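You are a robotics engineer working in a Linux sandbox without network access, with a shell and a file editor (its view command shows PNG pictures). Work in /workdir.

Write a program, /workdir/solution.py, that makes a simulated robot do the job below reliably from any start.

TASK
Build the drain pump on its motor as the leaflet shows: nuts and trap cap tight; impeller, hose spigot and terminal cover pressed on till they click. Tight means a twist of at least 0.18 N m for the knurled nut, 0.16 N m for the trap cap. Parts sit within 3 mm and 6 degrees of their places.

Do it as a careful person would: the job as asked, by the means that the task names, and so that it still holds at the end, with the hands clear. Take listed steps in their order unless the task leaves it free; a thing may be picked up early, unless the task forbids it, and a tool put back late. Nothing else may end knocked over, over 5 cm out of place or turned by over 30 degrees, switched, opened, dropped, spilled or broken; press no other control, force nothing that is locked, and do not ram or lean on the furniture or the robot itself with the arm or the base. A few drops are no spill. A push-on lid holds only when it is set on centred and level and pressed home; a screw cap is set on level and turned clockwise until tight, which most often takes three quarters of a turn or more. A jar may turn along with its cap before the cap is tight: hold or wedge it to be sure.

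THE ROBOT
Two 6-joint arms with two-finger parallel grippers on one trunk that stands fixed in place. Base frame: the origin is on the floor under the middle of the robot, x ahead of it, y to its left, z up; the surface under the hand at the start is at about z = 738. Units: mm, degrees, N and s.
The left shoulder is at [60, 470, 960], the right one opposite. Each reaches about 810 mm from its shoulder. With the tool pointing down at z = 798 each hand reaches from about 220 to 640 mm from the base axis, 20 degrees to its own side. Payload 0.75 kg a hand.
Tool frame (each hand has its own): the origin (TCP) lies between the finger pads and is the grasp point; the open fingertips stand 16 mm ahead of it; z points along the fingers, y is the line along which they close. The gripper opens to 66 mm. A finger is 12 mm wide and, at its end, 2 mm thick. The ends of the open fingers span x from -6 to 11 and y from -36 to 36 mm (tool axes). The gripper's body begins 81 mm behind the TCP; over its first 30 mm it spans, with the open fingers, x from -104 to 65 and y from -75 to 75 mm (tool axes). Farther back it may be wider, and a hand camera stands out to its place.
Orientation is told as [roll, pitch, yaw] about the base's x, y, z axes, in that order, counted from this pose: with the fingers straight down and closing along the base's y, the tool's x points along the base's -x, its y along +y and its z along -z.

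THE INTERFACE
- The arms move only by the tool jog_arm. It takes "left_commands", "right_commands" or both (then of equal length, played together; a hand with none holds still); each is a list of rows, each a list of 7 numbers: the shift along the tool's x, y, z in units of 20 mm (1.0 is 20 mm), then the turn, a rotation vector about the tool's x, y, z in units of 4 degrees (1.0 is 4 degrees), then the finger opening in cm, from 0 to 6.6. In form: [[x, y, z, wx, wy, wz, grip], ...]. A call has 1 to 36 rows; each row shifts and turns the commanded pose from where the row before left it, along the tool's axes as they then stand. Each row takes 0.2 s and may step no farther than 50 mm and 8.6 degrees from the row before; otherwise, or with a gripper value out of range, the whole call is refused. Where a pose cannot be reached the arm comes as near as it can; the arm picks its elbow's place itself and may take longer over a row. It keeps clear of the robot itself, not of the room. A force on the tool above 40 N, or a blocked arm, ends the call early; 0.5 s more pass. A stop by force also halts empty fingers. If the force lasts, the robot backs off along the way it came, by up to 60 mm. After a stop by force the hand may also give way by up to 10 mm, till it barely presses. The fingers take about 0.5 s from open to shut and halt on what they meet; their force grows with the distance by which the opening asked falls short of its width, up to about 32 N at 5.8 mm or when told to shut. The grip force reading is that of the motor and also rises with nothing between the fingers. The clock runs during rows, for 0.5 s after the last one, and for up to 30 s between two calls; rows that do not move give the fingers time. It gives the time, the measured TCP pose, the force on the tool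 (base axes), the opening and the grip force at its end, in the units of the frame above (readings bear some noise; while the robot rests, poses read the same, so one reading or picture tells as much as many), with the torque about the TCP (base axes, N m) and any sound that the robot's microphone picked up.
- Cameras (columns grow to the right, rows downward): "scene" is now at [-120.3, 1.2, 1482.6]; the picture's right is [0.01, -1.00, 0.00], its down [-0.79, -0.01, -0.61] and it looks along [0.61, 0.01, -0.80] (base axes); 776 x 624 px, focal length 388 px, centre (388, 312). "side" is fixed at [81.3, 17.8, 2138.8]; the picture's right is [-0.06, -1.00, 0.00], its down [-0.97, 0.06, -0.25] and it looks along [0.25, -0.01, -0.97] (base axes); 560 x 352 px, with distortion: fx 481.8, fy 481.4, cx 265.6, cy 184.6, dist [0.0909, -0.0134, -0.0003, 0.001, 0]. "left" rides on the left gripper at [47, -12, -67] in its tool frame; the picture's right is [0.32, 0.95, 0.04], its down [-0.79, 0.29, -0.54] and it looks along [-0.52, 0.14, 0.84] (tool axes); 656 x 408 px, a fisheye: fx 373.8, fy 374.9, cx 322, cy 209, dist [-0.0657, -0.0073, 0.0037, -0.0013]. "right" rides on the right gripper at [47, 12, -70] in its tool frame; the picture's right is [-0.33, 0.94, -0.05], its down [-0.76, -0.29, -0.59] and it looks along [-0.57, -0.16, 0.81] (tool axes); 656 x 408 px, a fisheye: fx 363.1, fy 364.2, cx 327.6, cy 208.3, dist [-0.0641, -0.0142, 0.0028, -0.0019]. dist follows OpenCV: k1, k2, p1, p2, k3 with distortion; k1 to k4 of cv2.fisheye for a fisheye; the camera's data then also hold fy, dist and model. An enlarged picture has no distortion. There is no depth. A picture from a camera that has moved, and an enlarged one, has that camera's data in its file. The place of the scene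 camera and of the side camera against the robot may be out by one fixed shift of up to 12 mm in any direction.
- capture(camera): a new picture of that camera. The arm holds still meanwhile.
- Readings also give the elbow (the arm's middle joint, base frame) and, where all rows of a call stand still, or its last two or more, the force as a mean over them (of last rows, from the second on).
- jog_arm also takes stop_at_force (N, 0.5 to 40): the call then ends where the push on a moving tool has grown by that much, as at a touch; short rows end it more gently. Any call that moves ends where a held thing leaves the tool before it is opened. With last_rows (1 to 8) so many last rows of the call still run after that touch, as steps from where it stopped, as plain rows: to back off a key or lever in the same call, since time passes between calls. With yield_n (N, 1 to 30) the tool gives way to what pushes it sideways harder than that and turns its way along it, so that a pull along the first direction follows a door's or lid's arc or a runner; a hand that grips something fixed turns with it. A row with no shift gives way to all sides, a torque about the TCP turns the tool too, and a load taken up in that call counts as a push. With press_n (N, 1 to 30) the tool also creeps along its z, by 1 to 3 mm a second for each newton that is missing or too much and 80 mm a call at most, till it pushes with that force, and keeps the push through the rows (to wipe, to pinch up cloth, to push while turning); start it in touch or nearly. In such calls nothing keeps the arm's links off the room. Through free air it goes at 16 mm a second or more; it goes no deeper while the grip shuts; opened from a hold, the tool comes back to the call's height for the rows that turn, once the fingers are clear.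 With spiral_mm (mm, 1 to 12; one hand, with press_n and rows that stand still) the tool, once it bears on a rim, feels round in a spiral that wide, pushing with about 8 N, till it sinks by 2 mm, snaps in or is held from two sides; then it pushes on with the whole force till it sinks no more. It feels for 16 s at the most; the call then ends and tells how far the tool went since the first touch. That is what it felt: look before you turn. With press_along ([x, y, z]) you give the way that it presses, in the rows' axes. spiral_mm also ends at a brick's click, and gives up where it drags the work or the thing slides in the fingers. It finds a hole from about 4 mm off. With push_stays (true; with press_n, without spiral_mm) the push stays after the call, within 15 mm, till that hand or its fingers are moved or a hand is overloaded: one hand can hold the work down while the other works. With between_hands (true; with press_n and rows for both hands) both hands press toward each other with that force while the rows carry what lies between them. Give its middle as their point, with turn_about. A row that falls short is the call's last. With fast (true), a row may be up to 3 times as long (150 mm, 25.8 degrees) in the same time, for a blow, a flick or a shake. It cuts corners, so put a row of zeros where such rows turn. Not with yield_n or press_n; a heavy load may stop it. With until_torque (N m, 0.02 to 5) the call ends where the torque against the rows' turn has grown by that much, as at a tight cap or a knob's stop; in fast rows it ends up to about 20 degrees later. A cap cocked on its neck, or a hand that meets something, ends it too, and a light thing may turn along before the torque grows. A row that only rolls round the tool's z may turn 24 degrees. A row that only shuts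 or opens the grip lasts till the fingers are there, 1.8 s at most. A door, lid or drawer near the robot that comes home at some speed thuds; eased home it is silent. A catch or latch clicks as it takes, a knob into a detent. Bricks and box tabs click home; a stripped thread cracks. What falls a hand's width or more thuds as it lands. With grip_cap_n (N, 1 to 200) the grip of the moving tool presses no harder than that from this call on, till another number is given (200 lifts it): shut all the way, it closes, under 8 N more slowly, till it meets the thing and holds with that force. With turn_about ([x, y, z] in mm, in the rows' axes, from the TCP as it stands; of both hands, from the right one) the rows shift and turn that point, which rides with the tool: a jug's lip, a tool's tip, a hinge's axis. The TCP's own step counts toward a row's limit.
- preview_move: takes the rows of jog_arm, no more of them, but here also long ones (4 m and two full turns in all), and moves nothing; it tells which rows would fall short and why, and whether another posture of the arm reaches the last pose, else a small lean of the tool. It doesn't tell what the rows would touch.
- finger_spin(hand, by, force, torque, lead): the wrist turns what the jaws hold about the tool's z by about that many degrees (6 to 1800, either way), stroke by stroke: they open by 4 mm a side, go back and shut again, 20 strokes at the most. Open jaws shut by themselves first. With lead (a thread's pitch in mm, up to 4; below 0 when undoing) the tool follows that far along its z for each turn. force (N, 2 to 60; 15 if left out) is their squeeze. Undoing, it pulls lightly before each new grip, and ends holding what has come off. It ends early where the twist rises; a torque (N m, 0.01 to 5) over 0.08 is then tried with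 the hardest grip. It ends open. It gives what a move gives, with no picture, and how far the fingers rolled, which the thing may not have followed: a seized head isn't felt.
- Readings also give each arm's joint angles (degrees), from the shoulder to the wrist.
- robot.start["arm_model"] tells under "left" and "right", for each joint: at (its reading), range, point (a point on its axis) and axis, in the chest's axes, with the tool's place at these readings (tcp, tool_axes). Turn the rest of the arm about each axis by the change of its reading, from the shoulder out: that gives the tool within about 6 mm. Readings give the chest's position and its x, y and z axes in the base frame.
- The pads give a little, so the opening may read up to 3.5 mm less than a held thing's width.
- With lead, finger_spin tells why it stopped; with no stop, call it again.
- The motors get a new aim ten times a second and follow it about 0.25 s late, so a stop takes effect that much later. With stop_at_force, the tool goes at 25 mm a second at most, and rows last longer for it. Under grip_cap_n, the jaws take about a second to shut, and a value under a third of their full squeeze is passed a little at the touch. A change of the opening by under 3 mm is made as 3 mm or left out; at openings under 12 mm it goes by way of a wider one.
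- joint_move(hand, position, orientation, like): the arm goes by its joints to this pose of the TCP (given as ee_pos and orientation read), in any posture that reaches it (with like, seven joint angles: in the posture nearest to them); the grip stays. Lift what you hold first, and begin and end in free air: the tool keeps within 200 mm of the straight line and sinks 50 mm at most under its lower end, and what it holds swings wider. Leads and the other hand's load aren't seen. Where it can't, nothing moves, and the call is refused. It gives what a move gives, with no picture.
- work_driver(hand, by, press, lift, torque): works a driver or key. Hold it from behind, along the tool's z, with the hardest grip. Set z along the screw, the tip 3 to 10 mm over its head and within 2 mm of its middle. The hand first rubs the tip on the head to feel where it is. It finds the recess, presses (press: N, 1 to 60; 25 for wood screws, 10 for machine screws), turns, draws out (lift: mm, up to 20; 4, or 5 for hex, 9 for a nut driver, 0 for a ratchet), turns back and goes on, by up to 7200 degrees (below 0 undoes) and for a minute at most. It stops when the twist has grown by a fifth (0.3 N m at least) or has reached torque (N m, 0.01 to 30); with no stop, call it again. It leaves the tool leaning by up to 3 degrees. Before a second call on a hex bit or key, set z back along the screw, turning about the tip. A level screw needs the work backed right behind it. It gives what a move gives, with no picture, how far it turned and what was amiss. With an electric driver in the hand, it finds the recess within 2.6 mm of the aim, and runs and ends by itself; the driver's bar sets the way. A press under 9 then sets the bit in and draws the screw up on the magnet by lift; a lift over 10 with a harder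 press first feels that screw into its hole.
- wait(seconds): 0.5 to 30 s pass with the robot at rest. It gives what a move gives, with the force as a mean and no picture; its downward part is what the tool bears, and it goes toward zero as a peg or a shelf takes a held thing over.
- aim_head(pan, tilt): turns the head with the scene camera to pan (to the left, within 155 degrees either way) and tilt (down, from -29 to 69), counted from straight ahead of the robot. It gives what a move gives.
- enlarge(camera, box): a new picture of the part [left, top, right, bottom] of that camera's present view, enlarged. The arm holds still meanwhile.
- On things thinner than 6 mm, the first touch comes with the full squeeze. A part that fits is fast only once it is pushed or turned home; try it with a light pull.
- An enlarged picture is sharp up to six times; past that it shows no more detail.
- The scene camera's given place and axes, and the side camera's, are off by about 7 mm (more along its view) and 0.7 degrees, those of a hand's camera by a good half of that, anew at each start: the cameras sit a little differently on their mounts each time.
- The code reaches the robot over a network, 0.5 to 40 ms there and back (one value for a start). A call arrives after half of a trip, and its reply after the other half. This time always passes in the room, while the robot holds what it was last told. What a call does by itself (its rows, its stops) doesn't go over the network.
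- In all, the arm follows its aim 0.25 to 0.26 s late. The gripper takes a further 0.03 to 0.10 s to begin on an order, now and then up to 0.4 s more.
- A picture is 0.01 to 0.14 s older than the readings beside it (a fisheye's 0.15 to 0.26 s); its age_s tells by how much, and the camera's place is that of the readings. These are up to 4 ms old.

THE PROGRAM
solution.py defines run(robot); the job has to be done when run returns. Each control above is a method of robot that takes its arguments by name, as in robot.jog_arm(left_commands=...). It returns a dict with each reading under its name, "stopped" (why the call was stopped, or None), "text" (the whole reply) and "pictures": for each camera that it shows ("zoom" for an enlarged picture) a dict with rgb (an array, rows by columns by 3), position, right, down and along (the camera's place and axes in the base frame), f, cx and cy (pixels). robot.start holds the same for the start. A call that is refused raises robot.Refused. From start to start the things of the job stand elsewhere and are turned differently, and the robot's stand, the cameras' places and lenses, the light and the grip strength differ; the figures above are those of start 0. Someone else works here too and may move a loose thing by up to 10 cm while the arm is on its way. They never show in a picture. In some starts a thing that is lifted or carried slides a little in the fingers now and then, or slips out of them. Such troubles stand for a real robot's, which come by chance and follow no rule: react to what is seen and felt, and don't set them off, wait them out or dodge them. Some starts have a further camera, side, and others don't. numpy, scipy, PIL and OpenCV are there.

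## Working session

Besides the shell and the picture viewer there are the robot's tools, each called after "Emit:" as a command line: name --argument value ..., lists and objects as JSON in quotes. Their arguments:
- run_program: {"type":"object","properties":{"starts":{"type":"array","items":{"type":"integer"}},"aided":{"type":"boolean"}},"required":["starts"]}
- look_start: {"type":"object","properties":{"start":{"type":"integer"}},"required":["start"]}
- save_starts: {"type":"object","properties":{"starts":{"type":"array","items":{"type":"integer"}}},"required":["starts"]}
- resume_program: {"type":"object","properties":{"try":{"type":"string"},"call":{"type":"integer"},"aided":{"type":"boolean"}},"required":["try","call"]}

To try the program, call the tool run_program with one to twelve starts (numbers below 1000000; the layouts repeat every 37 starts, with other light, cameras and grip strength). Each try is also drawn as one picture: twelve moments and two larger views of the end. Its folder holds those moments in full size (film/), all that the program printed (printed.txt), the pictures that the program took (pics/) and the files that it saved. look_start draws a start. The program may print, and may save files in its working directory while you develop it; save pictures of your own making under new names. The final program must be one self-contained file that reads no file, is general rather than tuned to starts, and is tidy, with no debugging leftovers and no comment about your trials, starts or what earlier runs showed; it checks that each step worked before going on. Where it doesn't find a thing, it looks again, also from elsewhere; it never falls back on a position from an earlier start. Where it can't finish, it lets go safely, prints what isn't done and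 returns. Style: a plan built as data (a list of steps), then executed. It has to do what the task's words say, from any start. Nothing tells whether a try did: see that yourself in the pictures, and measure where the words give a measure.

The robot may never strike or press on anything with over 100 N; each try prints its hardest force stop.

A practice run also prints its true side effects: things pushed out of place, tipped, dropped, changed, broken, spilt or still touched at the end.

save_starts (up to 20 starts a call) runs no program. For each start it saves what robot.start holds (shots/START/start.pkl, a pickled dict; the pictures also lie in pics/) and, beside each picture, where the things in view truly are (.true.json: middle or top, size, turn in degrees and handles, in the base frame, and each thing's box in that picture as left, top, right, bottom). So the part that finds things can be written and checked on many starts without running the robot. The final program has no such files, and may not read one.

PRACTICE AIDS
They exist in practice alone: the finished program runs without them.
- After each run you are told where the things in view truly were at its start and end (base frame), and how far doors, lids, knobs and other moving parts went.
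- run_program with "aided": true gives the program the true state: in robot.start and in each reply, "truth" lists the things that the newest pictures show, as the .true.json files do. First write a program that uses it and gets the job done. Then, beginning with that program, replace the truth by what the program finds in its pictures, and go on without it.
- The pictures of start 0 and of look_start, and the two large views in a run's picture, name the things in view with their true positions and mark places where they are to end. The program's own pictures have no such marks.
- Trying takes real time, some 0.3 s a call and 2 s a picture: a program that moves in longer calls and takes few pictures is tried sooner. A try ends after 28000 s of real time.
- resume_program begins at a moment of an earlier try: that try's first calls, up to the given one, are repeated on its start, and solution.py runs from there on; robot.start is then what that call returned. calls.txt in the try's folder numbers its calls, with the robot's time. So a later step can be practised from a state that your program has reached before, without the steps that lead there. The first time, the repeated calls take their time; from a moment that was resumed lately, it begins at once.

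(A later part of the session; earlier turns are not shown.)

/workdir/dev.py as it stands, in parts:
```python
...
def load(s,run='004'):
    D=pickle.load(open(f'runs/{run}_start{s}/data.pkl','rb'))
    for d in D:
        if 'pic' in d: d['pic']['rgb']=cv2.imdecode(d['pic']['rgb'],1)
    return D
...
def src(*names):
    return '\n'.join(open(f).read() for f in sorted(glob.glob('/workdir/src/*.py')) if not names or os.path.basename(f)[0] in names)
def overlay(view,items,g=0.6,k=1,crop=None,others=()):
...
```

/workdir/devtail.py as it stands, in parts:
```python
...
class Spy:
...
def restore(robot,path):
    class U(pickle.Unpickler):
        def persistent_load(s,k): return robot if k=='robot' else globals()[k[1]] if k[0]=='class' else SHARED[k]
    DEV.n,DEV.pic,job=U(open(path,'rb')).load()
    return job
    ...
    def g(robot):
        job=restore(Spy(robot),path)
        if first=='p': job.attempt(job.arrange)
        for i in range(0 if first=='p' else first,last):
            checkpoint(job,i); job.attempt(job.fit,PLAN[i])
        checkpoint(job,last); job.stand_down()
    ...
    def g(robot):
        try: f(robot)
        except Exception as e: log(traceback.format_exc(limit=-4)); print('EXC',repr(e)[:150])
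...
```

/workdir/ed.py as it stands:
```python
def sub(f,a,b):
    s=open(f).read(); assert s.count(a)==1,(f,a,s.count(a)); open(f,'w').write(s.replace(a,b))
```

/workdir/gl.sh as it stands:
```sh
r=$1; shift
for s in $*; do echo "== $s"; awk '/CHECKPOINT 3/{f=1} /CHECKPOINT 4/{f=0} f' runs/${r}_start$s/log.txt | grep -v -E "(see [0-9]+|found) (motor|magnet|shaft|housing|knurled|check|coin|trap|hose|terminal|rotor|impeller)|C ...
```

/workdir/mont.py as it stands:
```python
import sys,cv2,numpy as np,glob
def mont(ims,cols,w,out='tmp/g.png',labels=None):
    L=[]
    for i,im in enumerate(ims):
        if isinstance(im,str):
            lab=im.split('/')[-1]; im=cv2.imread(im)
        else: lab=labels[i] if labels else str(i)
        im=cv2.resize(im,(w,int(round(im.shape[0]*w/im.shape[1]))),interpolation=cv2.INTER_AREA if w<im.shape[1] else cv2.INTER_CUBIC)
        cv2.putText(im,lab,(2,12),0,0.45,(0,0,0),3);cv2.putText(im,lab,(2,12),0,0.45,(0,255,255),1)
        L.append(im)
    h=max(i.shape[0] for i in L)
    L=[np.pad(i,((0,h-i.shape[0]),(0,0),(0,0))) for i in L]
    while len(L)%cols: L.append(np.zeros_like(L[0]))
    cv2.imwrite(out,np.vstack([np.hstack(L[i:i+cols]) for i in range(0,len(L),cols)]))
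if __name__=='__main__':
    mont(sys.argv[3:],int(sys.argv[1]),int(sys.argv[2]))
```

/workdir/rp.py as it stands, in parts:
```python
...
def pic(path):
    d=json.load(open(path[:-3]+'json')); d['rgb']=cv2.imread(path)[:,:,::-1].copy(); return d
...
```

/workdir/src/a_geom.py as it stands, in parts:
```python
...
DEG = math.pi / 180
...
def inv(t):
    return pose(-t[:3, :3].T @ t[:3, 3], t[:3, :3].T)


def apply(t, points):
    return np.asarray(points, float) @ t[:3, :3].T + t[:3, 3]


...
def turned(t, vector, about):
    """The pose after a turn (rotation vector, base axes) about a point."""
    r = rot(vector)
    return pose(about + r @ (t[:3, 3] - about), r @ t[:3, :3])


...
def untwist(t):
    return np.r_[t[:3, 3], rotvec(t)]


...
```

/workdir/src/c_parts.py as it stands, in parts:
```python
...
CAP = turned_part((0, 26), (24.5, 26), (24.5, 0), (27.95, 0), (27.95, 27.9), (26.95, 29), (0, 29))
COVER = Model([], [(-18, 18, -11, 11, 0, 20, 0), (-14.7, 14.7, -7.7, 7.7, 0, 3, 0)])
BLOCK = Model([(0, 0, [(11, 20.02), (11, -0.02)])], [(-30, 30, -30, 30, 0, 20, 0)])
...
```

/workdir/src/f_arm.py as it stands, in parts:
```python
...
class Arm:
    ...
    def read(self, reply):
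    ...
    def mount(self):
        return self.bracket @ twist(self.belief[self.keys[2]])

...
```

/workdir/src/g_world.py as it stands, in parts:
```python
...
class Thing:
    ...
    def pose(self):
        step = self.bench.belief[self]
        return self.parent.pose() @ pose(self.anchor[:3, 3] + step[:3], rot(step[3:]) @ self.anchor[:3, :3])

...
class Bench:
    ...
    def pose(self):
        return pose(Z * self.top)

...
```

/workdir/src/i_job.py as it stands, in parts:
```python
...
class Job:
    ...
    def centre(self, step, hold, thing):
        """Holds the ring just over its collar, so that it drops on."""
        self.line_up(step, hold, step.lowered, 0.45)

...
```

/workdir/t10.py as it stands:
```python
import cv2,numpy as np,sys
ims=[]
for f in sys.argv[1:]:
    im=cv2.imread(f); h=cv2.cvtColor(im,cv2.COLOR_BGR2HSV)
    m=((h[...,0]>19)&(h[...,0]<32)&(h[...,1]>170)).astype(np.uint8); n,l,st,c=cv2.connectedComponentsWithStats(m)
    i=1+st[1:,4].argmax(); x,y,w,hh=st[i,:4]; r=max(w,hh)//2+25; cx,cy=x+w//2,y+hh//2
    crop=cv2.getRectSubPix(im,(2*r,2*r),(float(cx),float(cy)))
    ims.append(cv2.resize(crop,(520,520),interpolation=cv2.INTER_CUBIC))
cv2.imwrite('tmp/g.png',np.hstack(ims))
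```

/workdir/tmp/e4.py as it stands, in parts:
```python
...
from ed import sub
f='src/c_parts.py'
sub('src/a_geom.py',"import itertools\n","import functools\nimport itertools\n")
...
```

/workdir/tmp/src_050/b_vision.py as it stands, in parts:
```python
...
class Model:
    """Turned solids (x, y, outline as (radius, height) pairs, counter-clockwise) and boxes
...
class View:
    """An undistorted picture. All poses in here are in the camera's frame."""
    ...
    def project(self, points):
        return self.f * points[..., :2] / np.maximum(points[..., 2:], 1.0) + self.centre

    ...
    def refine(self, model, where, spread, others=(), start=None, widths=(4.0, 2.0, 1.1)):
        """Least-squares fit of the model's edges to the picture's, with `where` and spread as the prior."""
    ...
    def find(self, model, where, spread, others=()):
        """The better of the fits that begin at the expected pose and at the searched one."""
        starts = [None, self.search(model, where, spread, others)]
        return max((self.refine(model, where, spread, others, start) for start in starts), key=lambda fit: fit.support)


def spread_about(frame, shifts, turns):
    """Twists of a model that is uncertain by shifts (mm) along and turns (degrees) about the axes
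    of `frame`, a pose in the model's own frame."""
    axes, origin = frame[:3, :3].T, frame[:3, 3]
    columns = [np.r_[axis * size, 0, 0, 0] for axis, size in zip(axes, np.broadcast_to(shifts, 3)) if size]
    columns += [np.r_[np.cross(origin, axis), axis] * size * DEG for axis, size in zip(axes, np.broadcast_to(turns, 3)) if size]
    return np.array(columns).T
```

View /workdir/tmp/g.png

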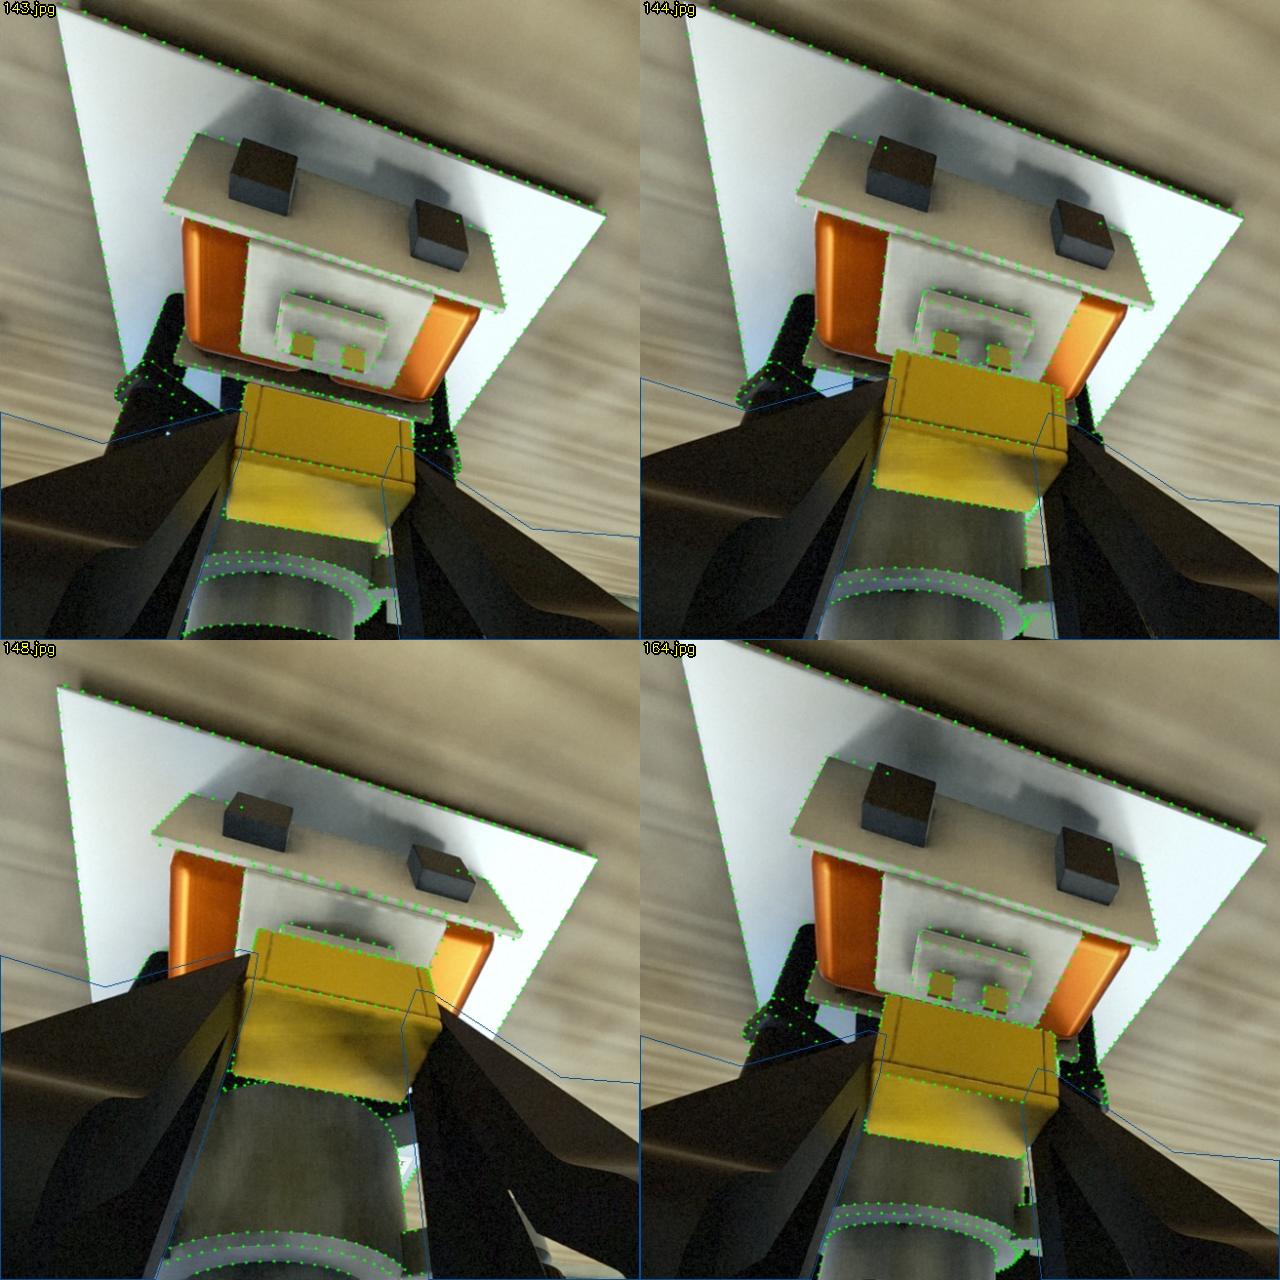

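```bash
cd /workdir && P=runs/056_start10/pics; python t10.py $P/1267_zoom.png $P/1279_zoom.png $P/1299_zoom.png
```

```text
(no output)
```

View /workdir/tmp/g.png

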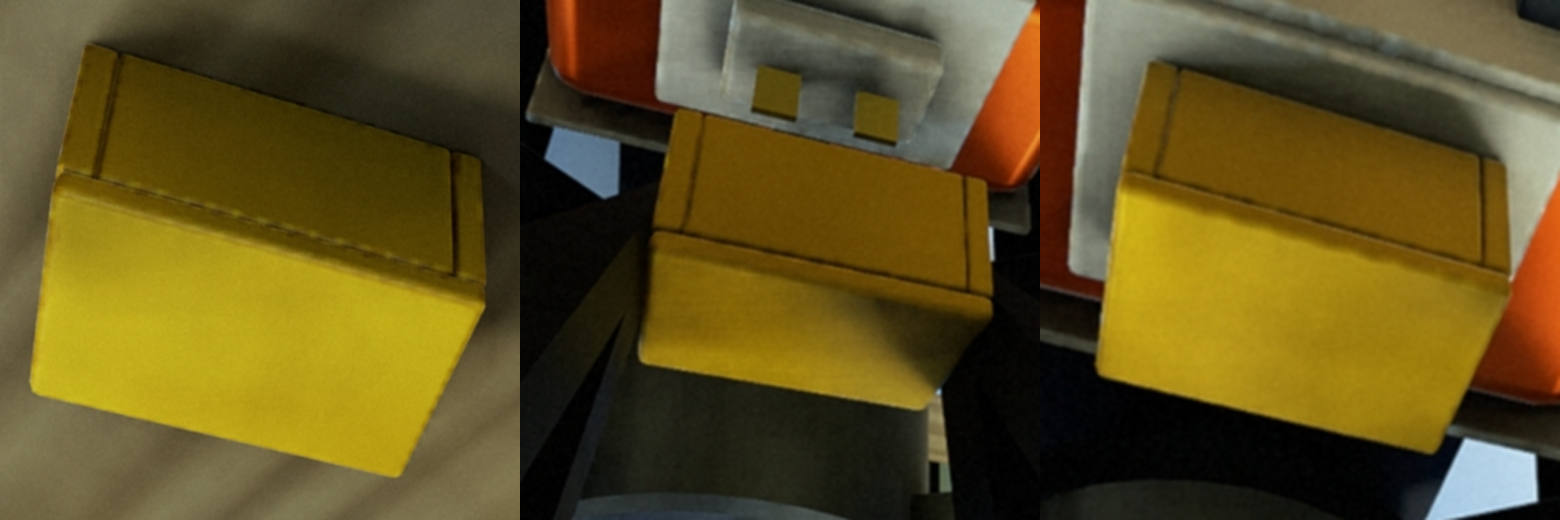

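```bash
cd /workdir && python - <<'E'
from ed import sub
sub('src/c_parts.py',"COVER = Model([], [(-18, 18, -11, 11, 0, 20, 0), (-14.7, 14.7, -7.7, 7.7, 0, 3, 0)])",
"""COVER = Model([], [(-17.9, 17.9, -10.9, 10.9, 0.1, 17, 0), (-17.7, 17.7, -10.7, 10.7, 12, 19.8, 0), (-14.7, 14.7, -7.7, 7.7, 0.1, 3, 0)],
              lines=[((x, y, 0), (x, y, 17)) for x in (-15, 15) for y in (-10.9, 10.9)])""")
E
cat > t11.py <<'E'
from dev import *
import json
exec(src('a','b','c'))
OLD=Model([], [(-18, 18, -11, 11, 0, 20, 0), (-14.7, 14.7, -7.7, 7.7, 0, 3, 0)])
def view(f):
    p=json.load(open(f+'.json')); p['rgb']=cv2.imread(f+'.png')[:,:,::-1].copy(); return View(p)
P='runs/056_start10/pics/'
v=view(P+'1279_zoom'); k=v.size[0]/640
# corners seen in overlay 164
obj=np.array([[-18,11,0],[18,11,0],[-18,11,20],[18,11,20],[-18,-11,20],[18,-11,20]],float)
uv=(np.array([[886,994],[1055,1031],[872,1070],[1058,1107],[866,1130],[1023,1157]],float)-640)*k
K=np.array([[v.f,0,v.centre[0]],[0,v.f,v.centre[1]],[0,0,1]])
ok,r,t=cv2.solvePnP(obj,uv,K,None,flags=cv2.SOLVEPNP_SQPNP); T0=pose(t.ravel(),cv2.Rodrigues(r)[0])
ims=[]
for f in ('1279','1276','1178','1181'):
  v=view(P+f+'_zoom'); v0=view(P+'1279_zoom')
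  T=v.find(COVER,T0,spread_about(pose(Z*10),5,3)).pose
  T=v.refine(COVER,T,spread_about(pose(Z*10),2,3)).pose
  for name,m in (('old',OLD),('new',COVER)):
    out=[]
    for a in (-4,-2,0,2,4):
        S=T@turned(np.eye(4),X*a*DEG,Z*14)
        fit=v.find(m,S,spread_about(pose(Z*14),(0.6,1.6,1.6),(4.5,2,2)))
        fit=v.refine(m,fit.pose,spread_about(pose(Z*10),2,1.5),widths=(2.0,1.1))
        d=untwist(inv(T)@fit.pose); out.append('%.1f/%.1f(%.2f)'%(d[3]/DEG,d[1],fit.support))
    print(f,name,out)
  ims.append(cv2.resize(overlay(v,[(COVER,T)],crop=20),(380,340)))
cv2.imwrite('tmp/g.png',np.hstack(ims))
E
python t11.py
```

```text
1279 old ['0.3/-0.7(0.73)', '0.3/-0.7(0.72)', '0.3/-0.7(0.73)', '0.3/-0.7(0.73)', '0.3/-0.7(0.73)']
1279 new ['0.0/-0.0(0.74)', '0.0/-0.0(0.74)', '0.0/-0.0(0.74)', '0.0/0.0(0.74)', '0.0/-0.0(0.74)']
1276 old ['0.4/-0.7(0.75)', '0.4/-0.7(0.75)', '0.3/-0.7(0.74)', '0.4/-0.7(0.75)', '0.3/-0.7(0.75)']
1276 new ['0.0/0.0(0.78)', '0.0/0.0(0.78)', '0.0/0.0(0.77)', '0.0/0.0(0.77)', '0.1/0.0(0.77)']
1178 old ['-6.7/-2.4(0.75)', '0.2/-0.7(0.74)', '0.2/-0.7(0.74)', '0.2/-0.7(0.74)', '0.2/-0.7(0.74)']
1178 new ['-0.0/-0.0(0.75)', '-0.0/-0.0(0.75)', '0.0/-0.0(0.75)', '0.0/-0.0(0.75)', '-0.0/-0.0(0.75)']
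1181 old ['1.2/-0.7(0.67)', '-5.6/-2.4(0.64)', '1.2/-0.7(0.67)', '1.2/-0.7(0.67)', '1.2/-0.7(0.67)']
1181 new ['-0.0/0.0(0.71)', '0.0/0.0(0.71)', '0.0/0.0(0.71)', '0.0/0.0(0.71)', '0.0/0.0(0.71)']
```

View /workdir/tmp/g.png

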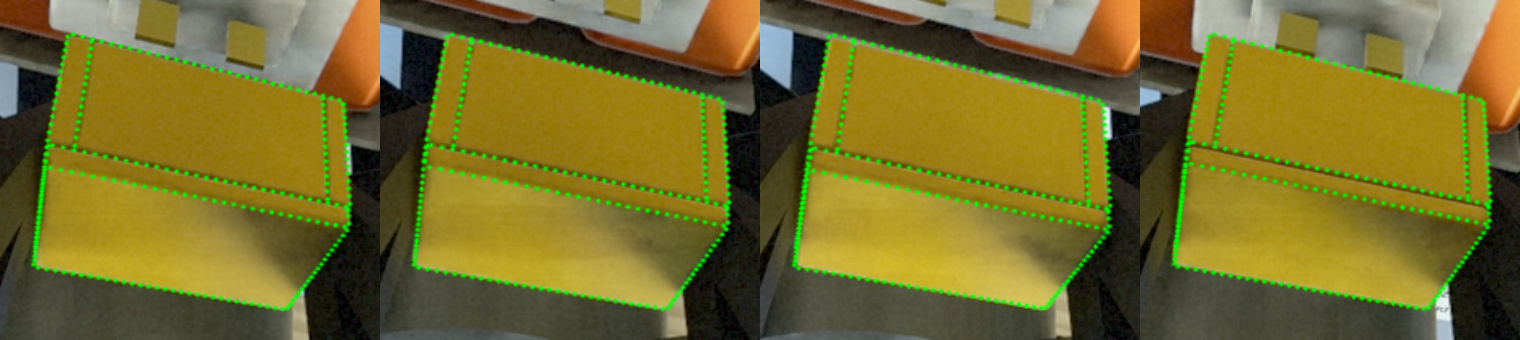

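```bash
cd /workdir && N=30 ./gl.sh 056 11 4 7 8 9 10 13 | cut -c1-900
```

```text
== 11
take left 0 315; see 39 0.7; settle 1 [ 0.3 -0.6 0.9]; settle 0 [-0.5 -0.2 -0.7]; down [ 0.2 -0.5 0.6]; width 3.4 4.2 0.5; width 1.9 4.2 0.0; see 40 0.66; held [ 7.5 -27.4 22. ] [ 3.6 -0.9 -57.1]; see 41 0.51; held [ 10.6 -27.7 20.8] [ 6.0 -0.0 -56.9]; settle 1 [-0.4 -0.6 -1.2]; see 42 0.54; held [ 11.4 -27.8 20.2] [ 6.5 0.4 -56.9]; settle 0 [ 0.5 -0.0 -0.0]; lowered [1.1 0.2 7.3 ] 0.64; see 43 0.45; held [ 11.3 -27.9 18.2] [ 7.3 -0.2 -56.8]; settle 2 [ 0.0 -0.0 0.1]; see 44 0.37; seated True [2.1 2.5 2.9] 6.0; see 45 0.4; seated True [2.0 2.5 3.1] 8.9; TRUTH [-4.3 -1. 13.4] ;mend [2.0 2.5 3.1] 90
take left 0 -1.0; see 46 NO 0.2 1168 [ 3.3 3.3 0.4 -0.2 -0.7 0.3; see 46 NO 0.2 1182 [ 3.2 3.3 0.6 0.1 -0.3 1.7;TROUBLE the is not where it was; MOVED [389.0, 139.0, 807.0] ;
== 4
take left 0 300; see 44 0.78; settle 1 [-0.4 -0.6 -1.1]; settle 0 [ 0.3 -0.3 1. ]; down [ 0.0 -0.6 -0.0]; width 2.5 3.9 2.1; see 45 0.64; held [ 2.0 -24.5 20.2] [ 3.4 -3.2 -57.1 ]; see 46 0.66; held [ 1.7 -24.4 20.6] [ 3.2 -3.2 -57.1]; settle 1 [-0.7 0.1 -0.2 ]
take right 15 90; see 47 0.7; settle 2 [-0.7 -0.2 -1.3]; settle 3 [-0.6 -0.1 1.5]; down [ 0.1 0.1 -1.6]; width 2.2 3.9 2.5; see 48 0.67; held [ 4.3 24.2 20.5] [-14.2 3. -55.4]; see 49 0.59; held [ 5.3 24.4 21.4] [-13.1 2.7 -55.6]; settle 1 [ 1.2 0.1 -0.5]
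take right 0 300; see 50 0.74; settle 1 [ 0.6 0.7 -0.2]; settle 0 [0.5 0.1 0.0]; down [-0.4 -0.1 0.2]; width 2.5 3.9 1.9; see 51 0.72; held [ 4.2 25.4 20.8 ] [ 0.1 2.4 -57.2];
== 7
take left 0 330; see 33 0.77; settle 1 [-0.3 -0.4 -0.2]; settle 4 [-0.7 -0.2 -0.3]; down [ 0.8 -0.5 0.8]; width 2.6 3.9 2.4; see 34 0.62; held [ 2.4 -24.8 19.5] [ 1.8 -3.0 -57.1]; see 35 0.57; held [ 1.3 -24.6 20.0] [ 0.8 -2.2 -57.2]; settle 1 [-0.1 -0.0 -0.3]; see 36 0.55; held [ 0.9 -24.5 20.5] [ 0.6 -2. -57.2]; settle 2 [ 0.3 -0.1 -0.9]; lowered [-0.0 0.7 5.3 ] -0.81; see 37 0.65; held [ 1. -24.5 20.9] [ -0.3 -1.4 -57.2]; settle 2 [-0.1 0.2 -0.7]; see 38 0.69; seated True [-0.5 0.6 0.6] 0.86; see 39 0.7; seated True [-0.6 0.6 0.6] 0.79; TRUTH [-0.7 1. 0.3] ;
== 8
take left 0 30; see 33 0.74; settle 1 [-0.3 -0.8 -0.8]; settle 0 [-0.6 0.0 -0.6]; down [0.3 0.2 0.6]; width 2.4 3.7 1.3; see 34 0.49; held [ -0.0 -23.6 16.7] [ 12.3 9.5 -55.1]; see 35 NO 0.3 534 [ 3.3 2.5 -5.5 4.1 -3.8 -0.2; see 35 NO 0.2 533 [ 3.6 2.4 -6.2 3.9 -9.7 -0.6;TROUBLE the is not in the hand as it was; see 36 0.84
take left 15 315; see 38 0.73; settle 1 [ 0.4 -0.0 -1.1]; settle 7 [-0.2 -0.2 0.4]; down [-0.1 -0.5 -0.7]; width 2.2 3.7 0.6; see 39 0.72; held [ 7.1 -21.6 23.8] [-12.1 -18.5 -52.8]; see 40 0.71; held [ 7.4 -21.4 24.2] [-12.1 -19.3 -52.5]; settle 2 [-0.8 -0.9 -0.5 ]
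take right 0 90; see 41 0.8; settle 1 [ 0.5 -0.1 0.2]; settle 0 [-0.1 0.0 0.1]; down [ 0.0 -0.0 -0.1]; width 2.4 3.7 0.6; see 42 0.36;
== 9
take left 0 315; see 39 0.73; settle 2 [ 1.0 -0.4 0.0]; settle 0 [-0.2 -0.3 -0.6]; down [-0.1 -0.4 0.5]; width 2.2 3.7 1.4; see 40 0.57; held [ 3.8 -23.7 22.7] [ 0.9 -2.9 -57.2]; see 41 0.59; held [ 3.0 -23.7 23.2] [ 2.8 -3.4 -57.1]; settle 1 [-0.7 0.3 0.5]
take right 0 105; see 42 0.76; settle 1 [ 0.7 -0.4 -0.6]; settle 8 [-0.7 -1.3 -0.6]; down [-3.1 -1.0 -0.3]; width 2.2 3.7 3.4; see 43 0.61; held [ 4.5 23.3 21.0] [ 3.0 5.3 -56.9]; see 44 0.56; held [ 3.3 23.1 21.8] [ 1.3 5.5 -57.0]; settle 1 [ 0.2 0.2 -0.3]; see 45 0.54; held [ 2.9 23.0 22.1] [ 0.8 5.8 -57. ]; settle 3 [ 0.3 -0.3 -0.1]; lowered [ 0.5 -1.2 3.0] -1.09; see 46 0.6; held [ 3.1 23.1 22.7] [ -0.1 5.3 -57.0]; settle 8 [-1.7 -0.8 -2. ]; see 47 0.72;
== 10
take left 0 15; see 42 0.71; settle 1 [-0.3 -0.5 -0.8]; settle 1 [ 0.1 0.0 -0.3]; down [0.3 0.5 0.7]; width 2.0 4.1 0.8; see 43 0.75; held [ 2.8 -26.1 20.9 ] [ 4.0 -8.7 -56.4]; see 44 0.69; held [ 3.4 -26.0 22.1] [ 4.6 -9.1 -56.3]; settle 1 [0.4 0.4 0.2]; see 45 0.7; held [ 3.7 -26.0 22.8 ] [ 4.5 -9.3 -56.3]; settle 3 [-0.1 0.5 -0.3]; lowered [-0.4 -0.3 2.2] -0.47; see 46 0.67; held [ 3.7 -25.9 22.9] [ 4.0 -9.4 -56.3]; settle 3 [ 0.2 -0.3 -0.9]; see 47 0.72; seated True [0.4 0.9 0.5] 2.0; see 48 0.74; seated True [0.4 1.0 0.2 ] 1.81; TRUTH [-0. 1.3 -0.6] ;
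== 13
take left 0 345; see 41 0.71; settle 1 [ 0.2 -0.7 0.1 ]; settle 0 [-0.1 -0.3 -0.1]; down [-0.1 -0.3 0.2]; width 2.2 4.2 0.9; see 42 0.57; held [ 4.0 -26.7 23.5] [ -0.5 -9.7 -56.4]; see 43 0.58; held [ 3.7 -26.7 24.2] [ 0.1 -9.8 -56.4]; settle 1 [-0.2 -0.6 -0.3]
take right 15 45; see 44 0.65; settle 1 [-0.4 0.1 -1.1]; settle 2 [-0.2 -0.0 1.4]; down [-0.9 0.5 -1.6]; width 2.1 4.2 0.5; see 45 0.6; held [ 5.6 26.3 25.6] [-14.7 10. -54.4]; see 46 0.62; held [ 6.1 26.6 26.7 ] [-11.8 10.2 -55.1 ]; settle 1 [ 0.6 -0.7 -0.2]
take right 0 330; see 47 0.49; settle 1 [ 0.8 0.3 -0.3]; settle 0 [ 0.2 -0.3 0.1]; down [ 0. -0.3 -0.1]; width 2.6 4.2 0.0; see 48 0.66; held [ 3.7 26.5 23.9 ] [ 1.7 9.9 -56.4];
```

```bash
cd /workdir && V=runs/056_start11/v; python mont.py 3 500 $V/040.jpg $V/041.jpg $V/043.jpg $V/044.jpg $V/045.jpg $V/046.jpg
```

```text
(no output)
```

View /workdir/tmp/g.png

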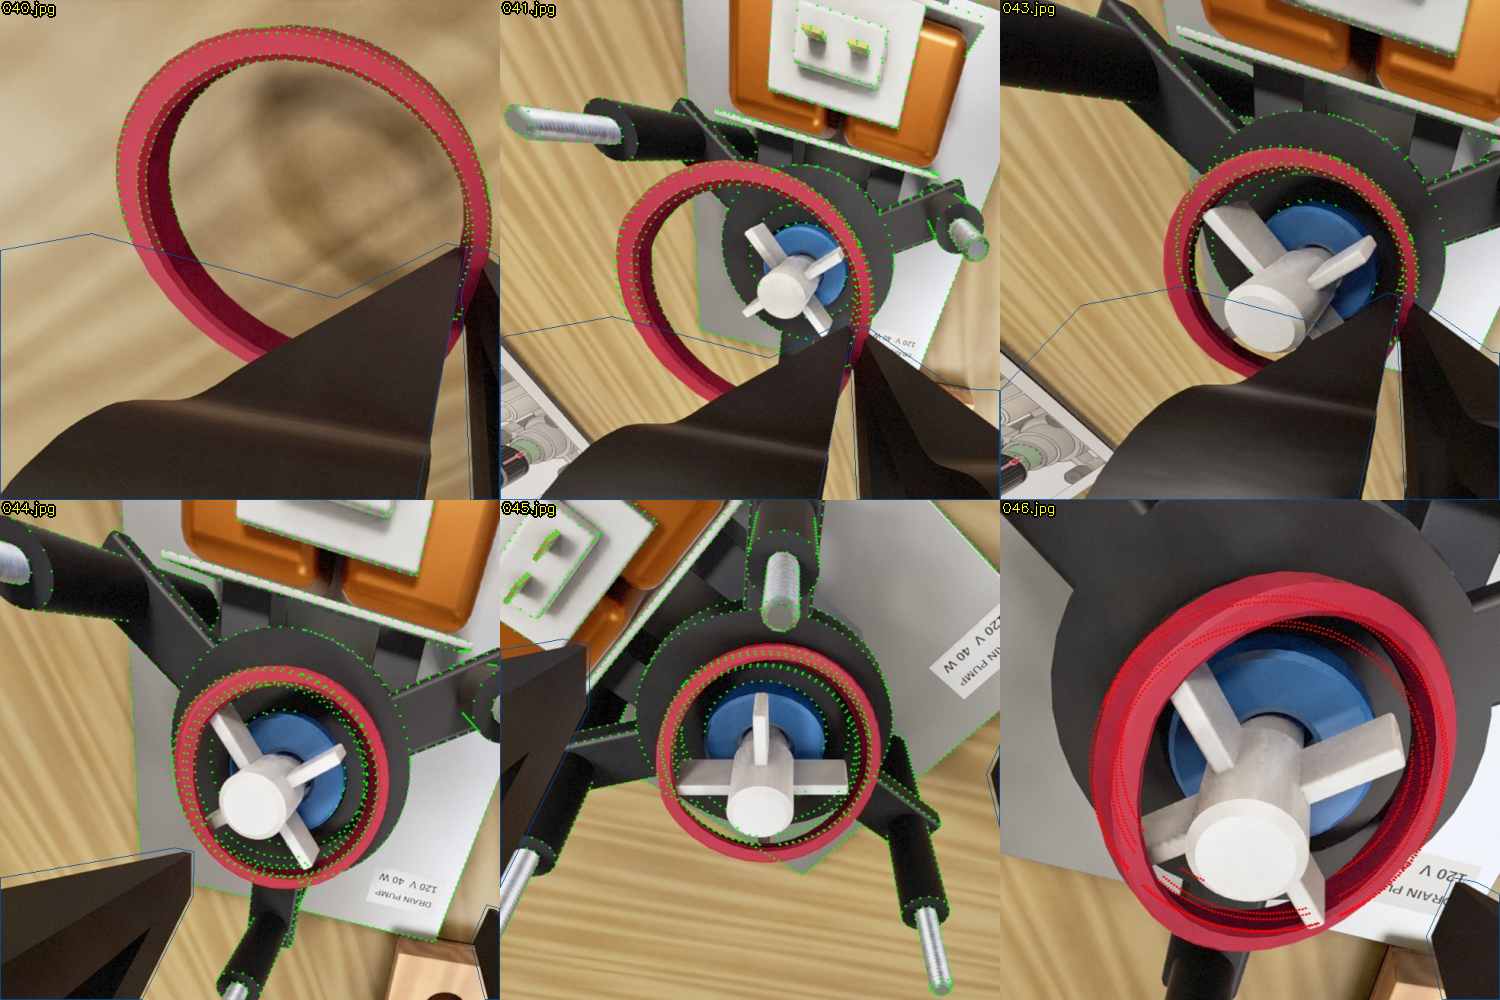

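```bash
cd /workdir && grep -E "see (40|43) gasket" runs/056_start11/log.txt | cut -c1-40; grep -E "enlarge" runs/056_start11/calls.txt | sed -n 40,60p | tr '\n' ';' ; ls runs/056_start11/pics | grep png | sort -n | sed -n 40,66p | tr '\n' ' '; cat rp.py | head -20
```

```text
240 384   see 40 gasket ring ok 0.66 723
251 402   see 43 gasket ring ok 0.45 448
164 274.6 s enlarge;167 277.6 s enlarge;175 288.2 s enlarge;179 293.1 s enlarge;184 304.5 s enlarge;192 317.0 s enlarge;202 335.5 s enlarge;209 345.6 s enlarge;212 348.6 s enlarge;222 359.9 s enlarge;226 364.9 s enlarge;230 372.4 s enlarge;240 383.8 s enlarge;244 393.9 s enlarge;247 396.9 s enlarge;251 402.2 s enlarge;259 413.2 s enlarge;263 418.8 s enlarge;267 424.8 s enlarge;278 439.7 s enlarge;279 439.7 s enlarge;156_zoom.png 164_zoom.png 168_zoom.png 177_zoom.png 181_zoom.png 185_zoom.png 193_zoom.png 197_zoom.png 205_zoom.png 210_zoom.png 215_zoom.png 224_zoom.png 235_zoom.png 243_zoom.png 246_zoom.png 256_zoom.png 261_zoom.png 265_zoom.png 275_zoom.png 280_zoom.png 283_zoom.png 287_zoom.png 296_zoom.png 300_zoom.png 304_zoom.png 305_scene.png 314_scene.png # replay a head survey offline: rp.py run first_pic_no
import sys,glob,json,pickle,os
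sys.path.insert(0,'/workdir')
from mont import mont
exec(''.join(open(f).read() for f in sorted(glob.glob('/workdir/src/*.py')))); exec(open('/workdir/devtail.py').read())
def log(*a): print(*[round(float(x),2) if isinstance(x,(float,np.floating)) else x for x in a])
def pic(path):
    d=json.load(open(path[:-3]+'json')); d['rgb']=cv2.imread(path)[:,:,::-1].copy(); return d
class Fake:
    def __init__(s,run,n): s.files=[f for f in sorted(glob.glob('/workdir/runs/%s/pics/*.png'%run)) if int(os.path.basename(f).split('_')[0])>=n]
    def aim_head(s,**k): pass
    def wait(s,**k): pass
    def capture(s,camera): return {'pictures':{camera:pic(s.files.pop(0))}}
    def enlarge(s,camera,box): return {'pictures':{'zoom':pic(s.files.pop(0))}}
if __name__=='__main__':
    os.chdir('/workdir/tmp')
    belief=Belief(); bench=Bench(belief); head=Head(Fake(sys.argv[1],int(sys.argv[2])),belief); view=head.look()
    chart=Chart(bench,view,head.camera())
    for cell in chart.blobs(KINDS['motor'],3):
        sc,w=chart.sighting(KINDS['motor'],cell); print(cell+chart.CORNER,sc,None if w is None else (w[:3,3],heading(w[:,0])/DEG))
```

```bash
cd /workdir && cat > t12.py <<'E'
exec(open('rp.py').read().split("class Fake")[0])
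cases=[('056_start11',3,'left','280',1.9),('056_start11',3,'left','287',1.9),('056_start10',12,'left','1279',36.0)]
OUT=eval(sys.argv[1])
ims=[]
for run,cp,side,n,width in cases:
    job=restore(None,'runs/%s/cp/%s.pkl'%(run,cp)); arm=[a for a in job.arms if a.side==side][0]
    v=View(pic('runs/%s/pics/%s_zoom.png'%(run,n))); im=(255*(v.rgb[:,:,::-1]/255.)**.5).astype(np.uint8).copy()
    for s,(k,o) in itertools.product((-1,1),enumerate(OUT)):
        uv=v.project(apply(inv(arm.mount()),[(x,s*(width/2+y),z) for x,y,z in o])).clip(-9000,9000).astype(np.int32)
        cv2.polylines(im,[cv2.convexHull(uv)],True,[(255,0,0),(0,0,255),(0,255,0)][k],1)
        for i,p in enumerate(uv): cv2.putText(im,str(i),tuple(map(int,p)),0,0.6,[(255,0,0),(0,0,255),(0,255,0)][k],2)
    ims.append(cv2.resize(im,(520,520))[220:])
cv2.imwrite('tmp/g.png',np.hstack(ims))
E
python t12.py "[[(8.8, -0.5, 16.6), (-1.9, -0.5, 16.6), (8.8, 3.2, 16.6), (-28, 7, -56), (18, 22, -26), (10, 7, -50), (0, 30, -50)],[(19, 7, -22), (22, 40, -20), (26, 7, -36), (28, 40, -36), (0, 7, -56), (0, 60, -50)]]"
```

```text
(no output)
```

View /workdir/tmp/g.png

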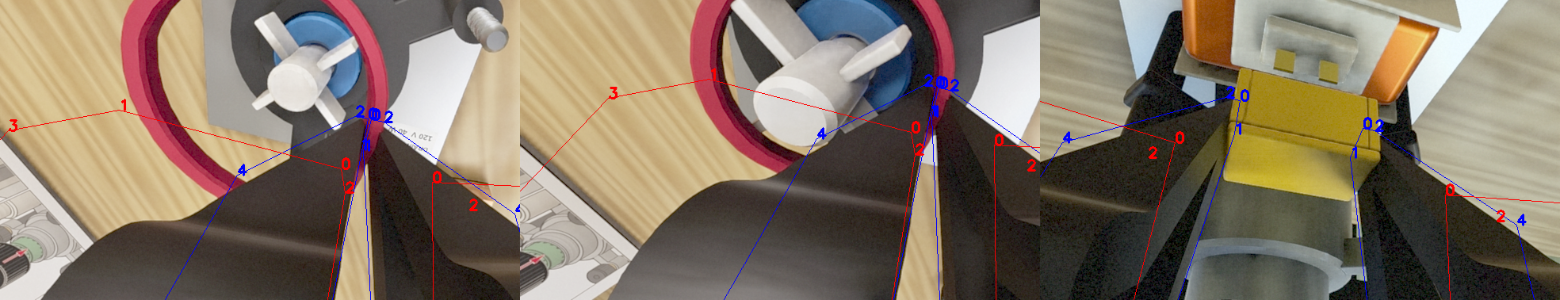

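```bash
cd /workdir && sed -i "s/('056_start11',3,'left','287',1.9)/('056_start11',3,'left','296',65.9)/; s/'1279',36.0)\]/'1279',36.0),('056_start9',12,'right',sys.argv[2],33.5)]/; s/(520,520))\[220:\]/(400,400))[170:]/" t12.py; N=$(ls runs/056_start9/pics | grep png | sort -n | tail -3 | head -1 | cut -d_ -f1); python t12.py "[[(8.8, -0.5, 16.6), (-1.9, -0.5, 16.6), (8.8, 3.2, 16.6), (-28, 7, -56), (17.3, 22, -26), (10, 7, -50), (0, 30, -50)],[(17, 8, -26), (17.8, 28, -26.5), (19.5, 31, -31), (21, 31, -41), (21, 8, -41), (0, 8, -56), (0, 40, -56)]]" $N
```

```text
(no output)
```

View /workdir/tmp/g.png

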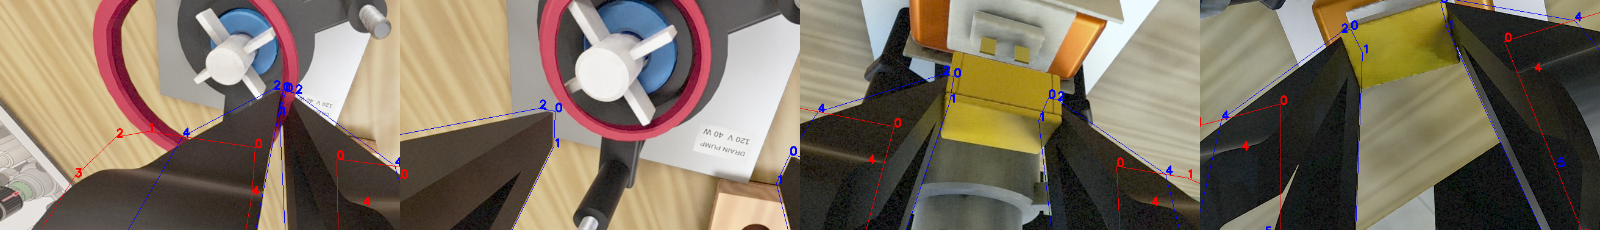

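```bash
cd /workdir && N=$(grep -E "see 45 gasket" runs/056_start9/log.txt | cut -d' ' -f1); K=$(grep -E "enlarge|capture" runs/056_start9/calls.txt | awk -v n=$N '$1<=n' | wc -l); F=$(ls runs/056_start9/pics | grep png | grep -v '^000' | sort -n | sed -n ${K}p | cut -d_ -f1); sed -i "s/sys.argv\[2\],33.5/sys.argv[2],2.2/" t12.py; python t12.py "[[(8.8, -0.5, 16.6), (-1.9, -0.5, 16.6), (8.8, 3.2, 16.6), (-28, 7, -56), (18.6, 25, -34), (10, 7, -50), (0, 30, -50)],[(19, 8, -34), (19.5, 28, -34), (20, 29, -39), (20, 28, -46), (20, 8, -44), (0, 8, -56), (0, 40, -56)]]" $F
```

```text
(no output)
```

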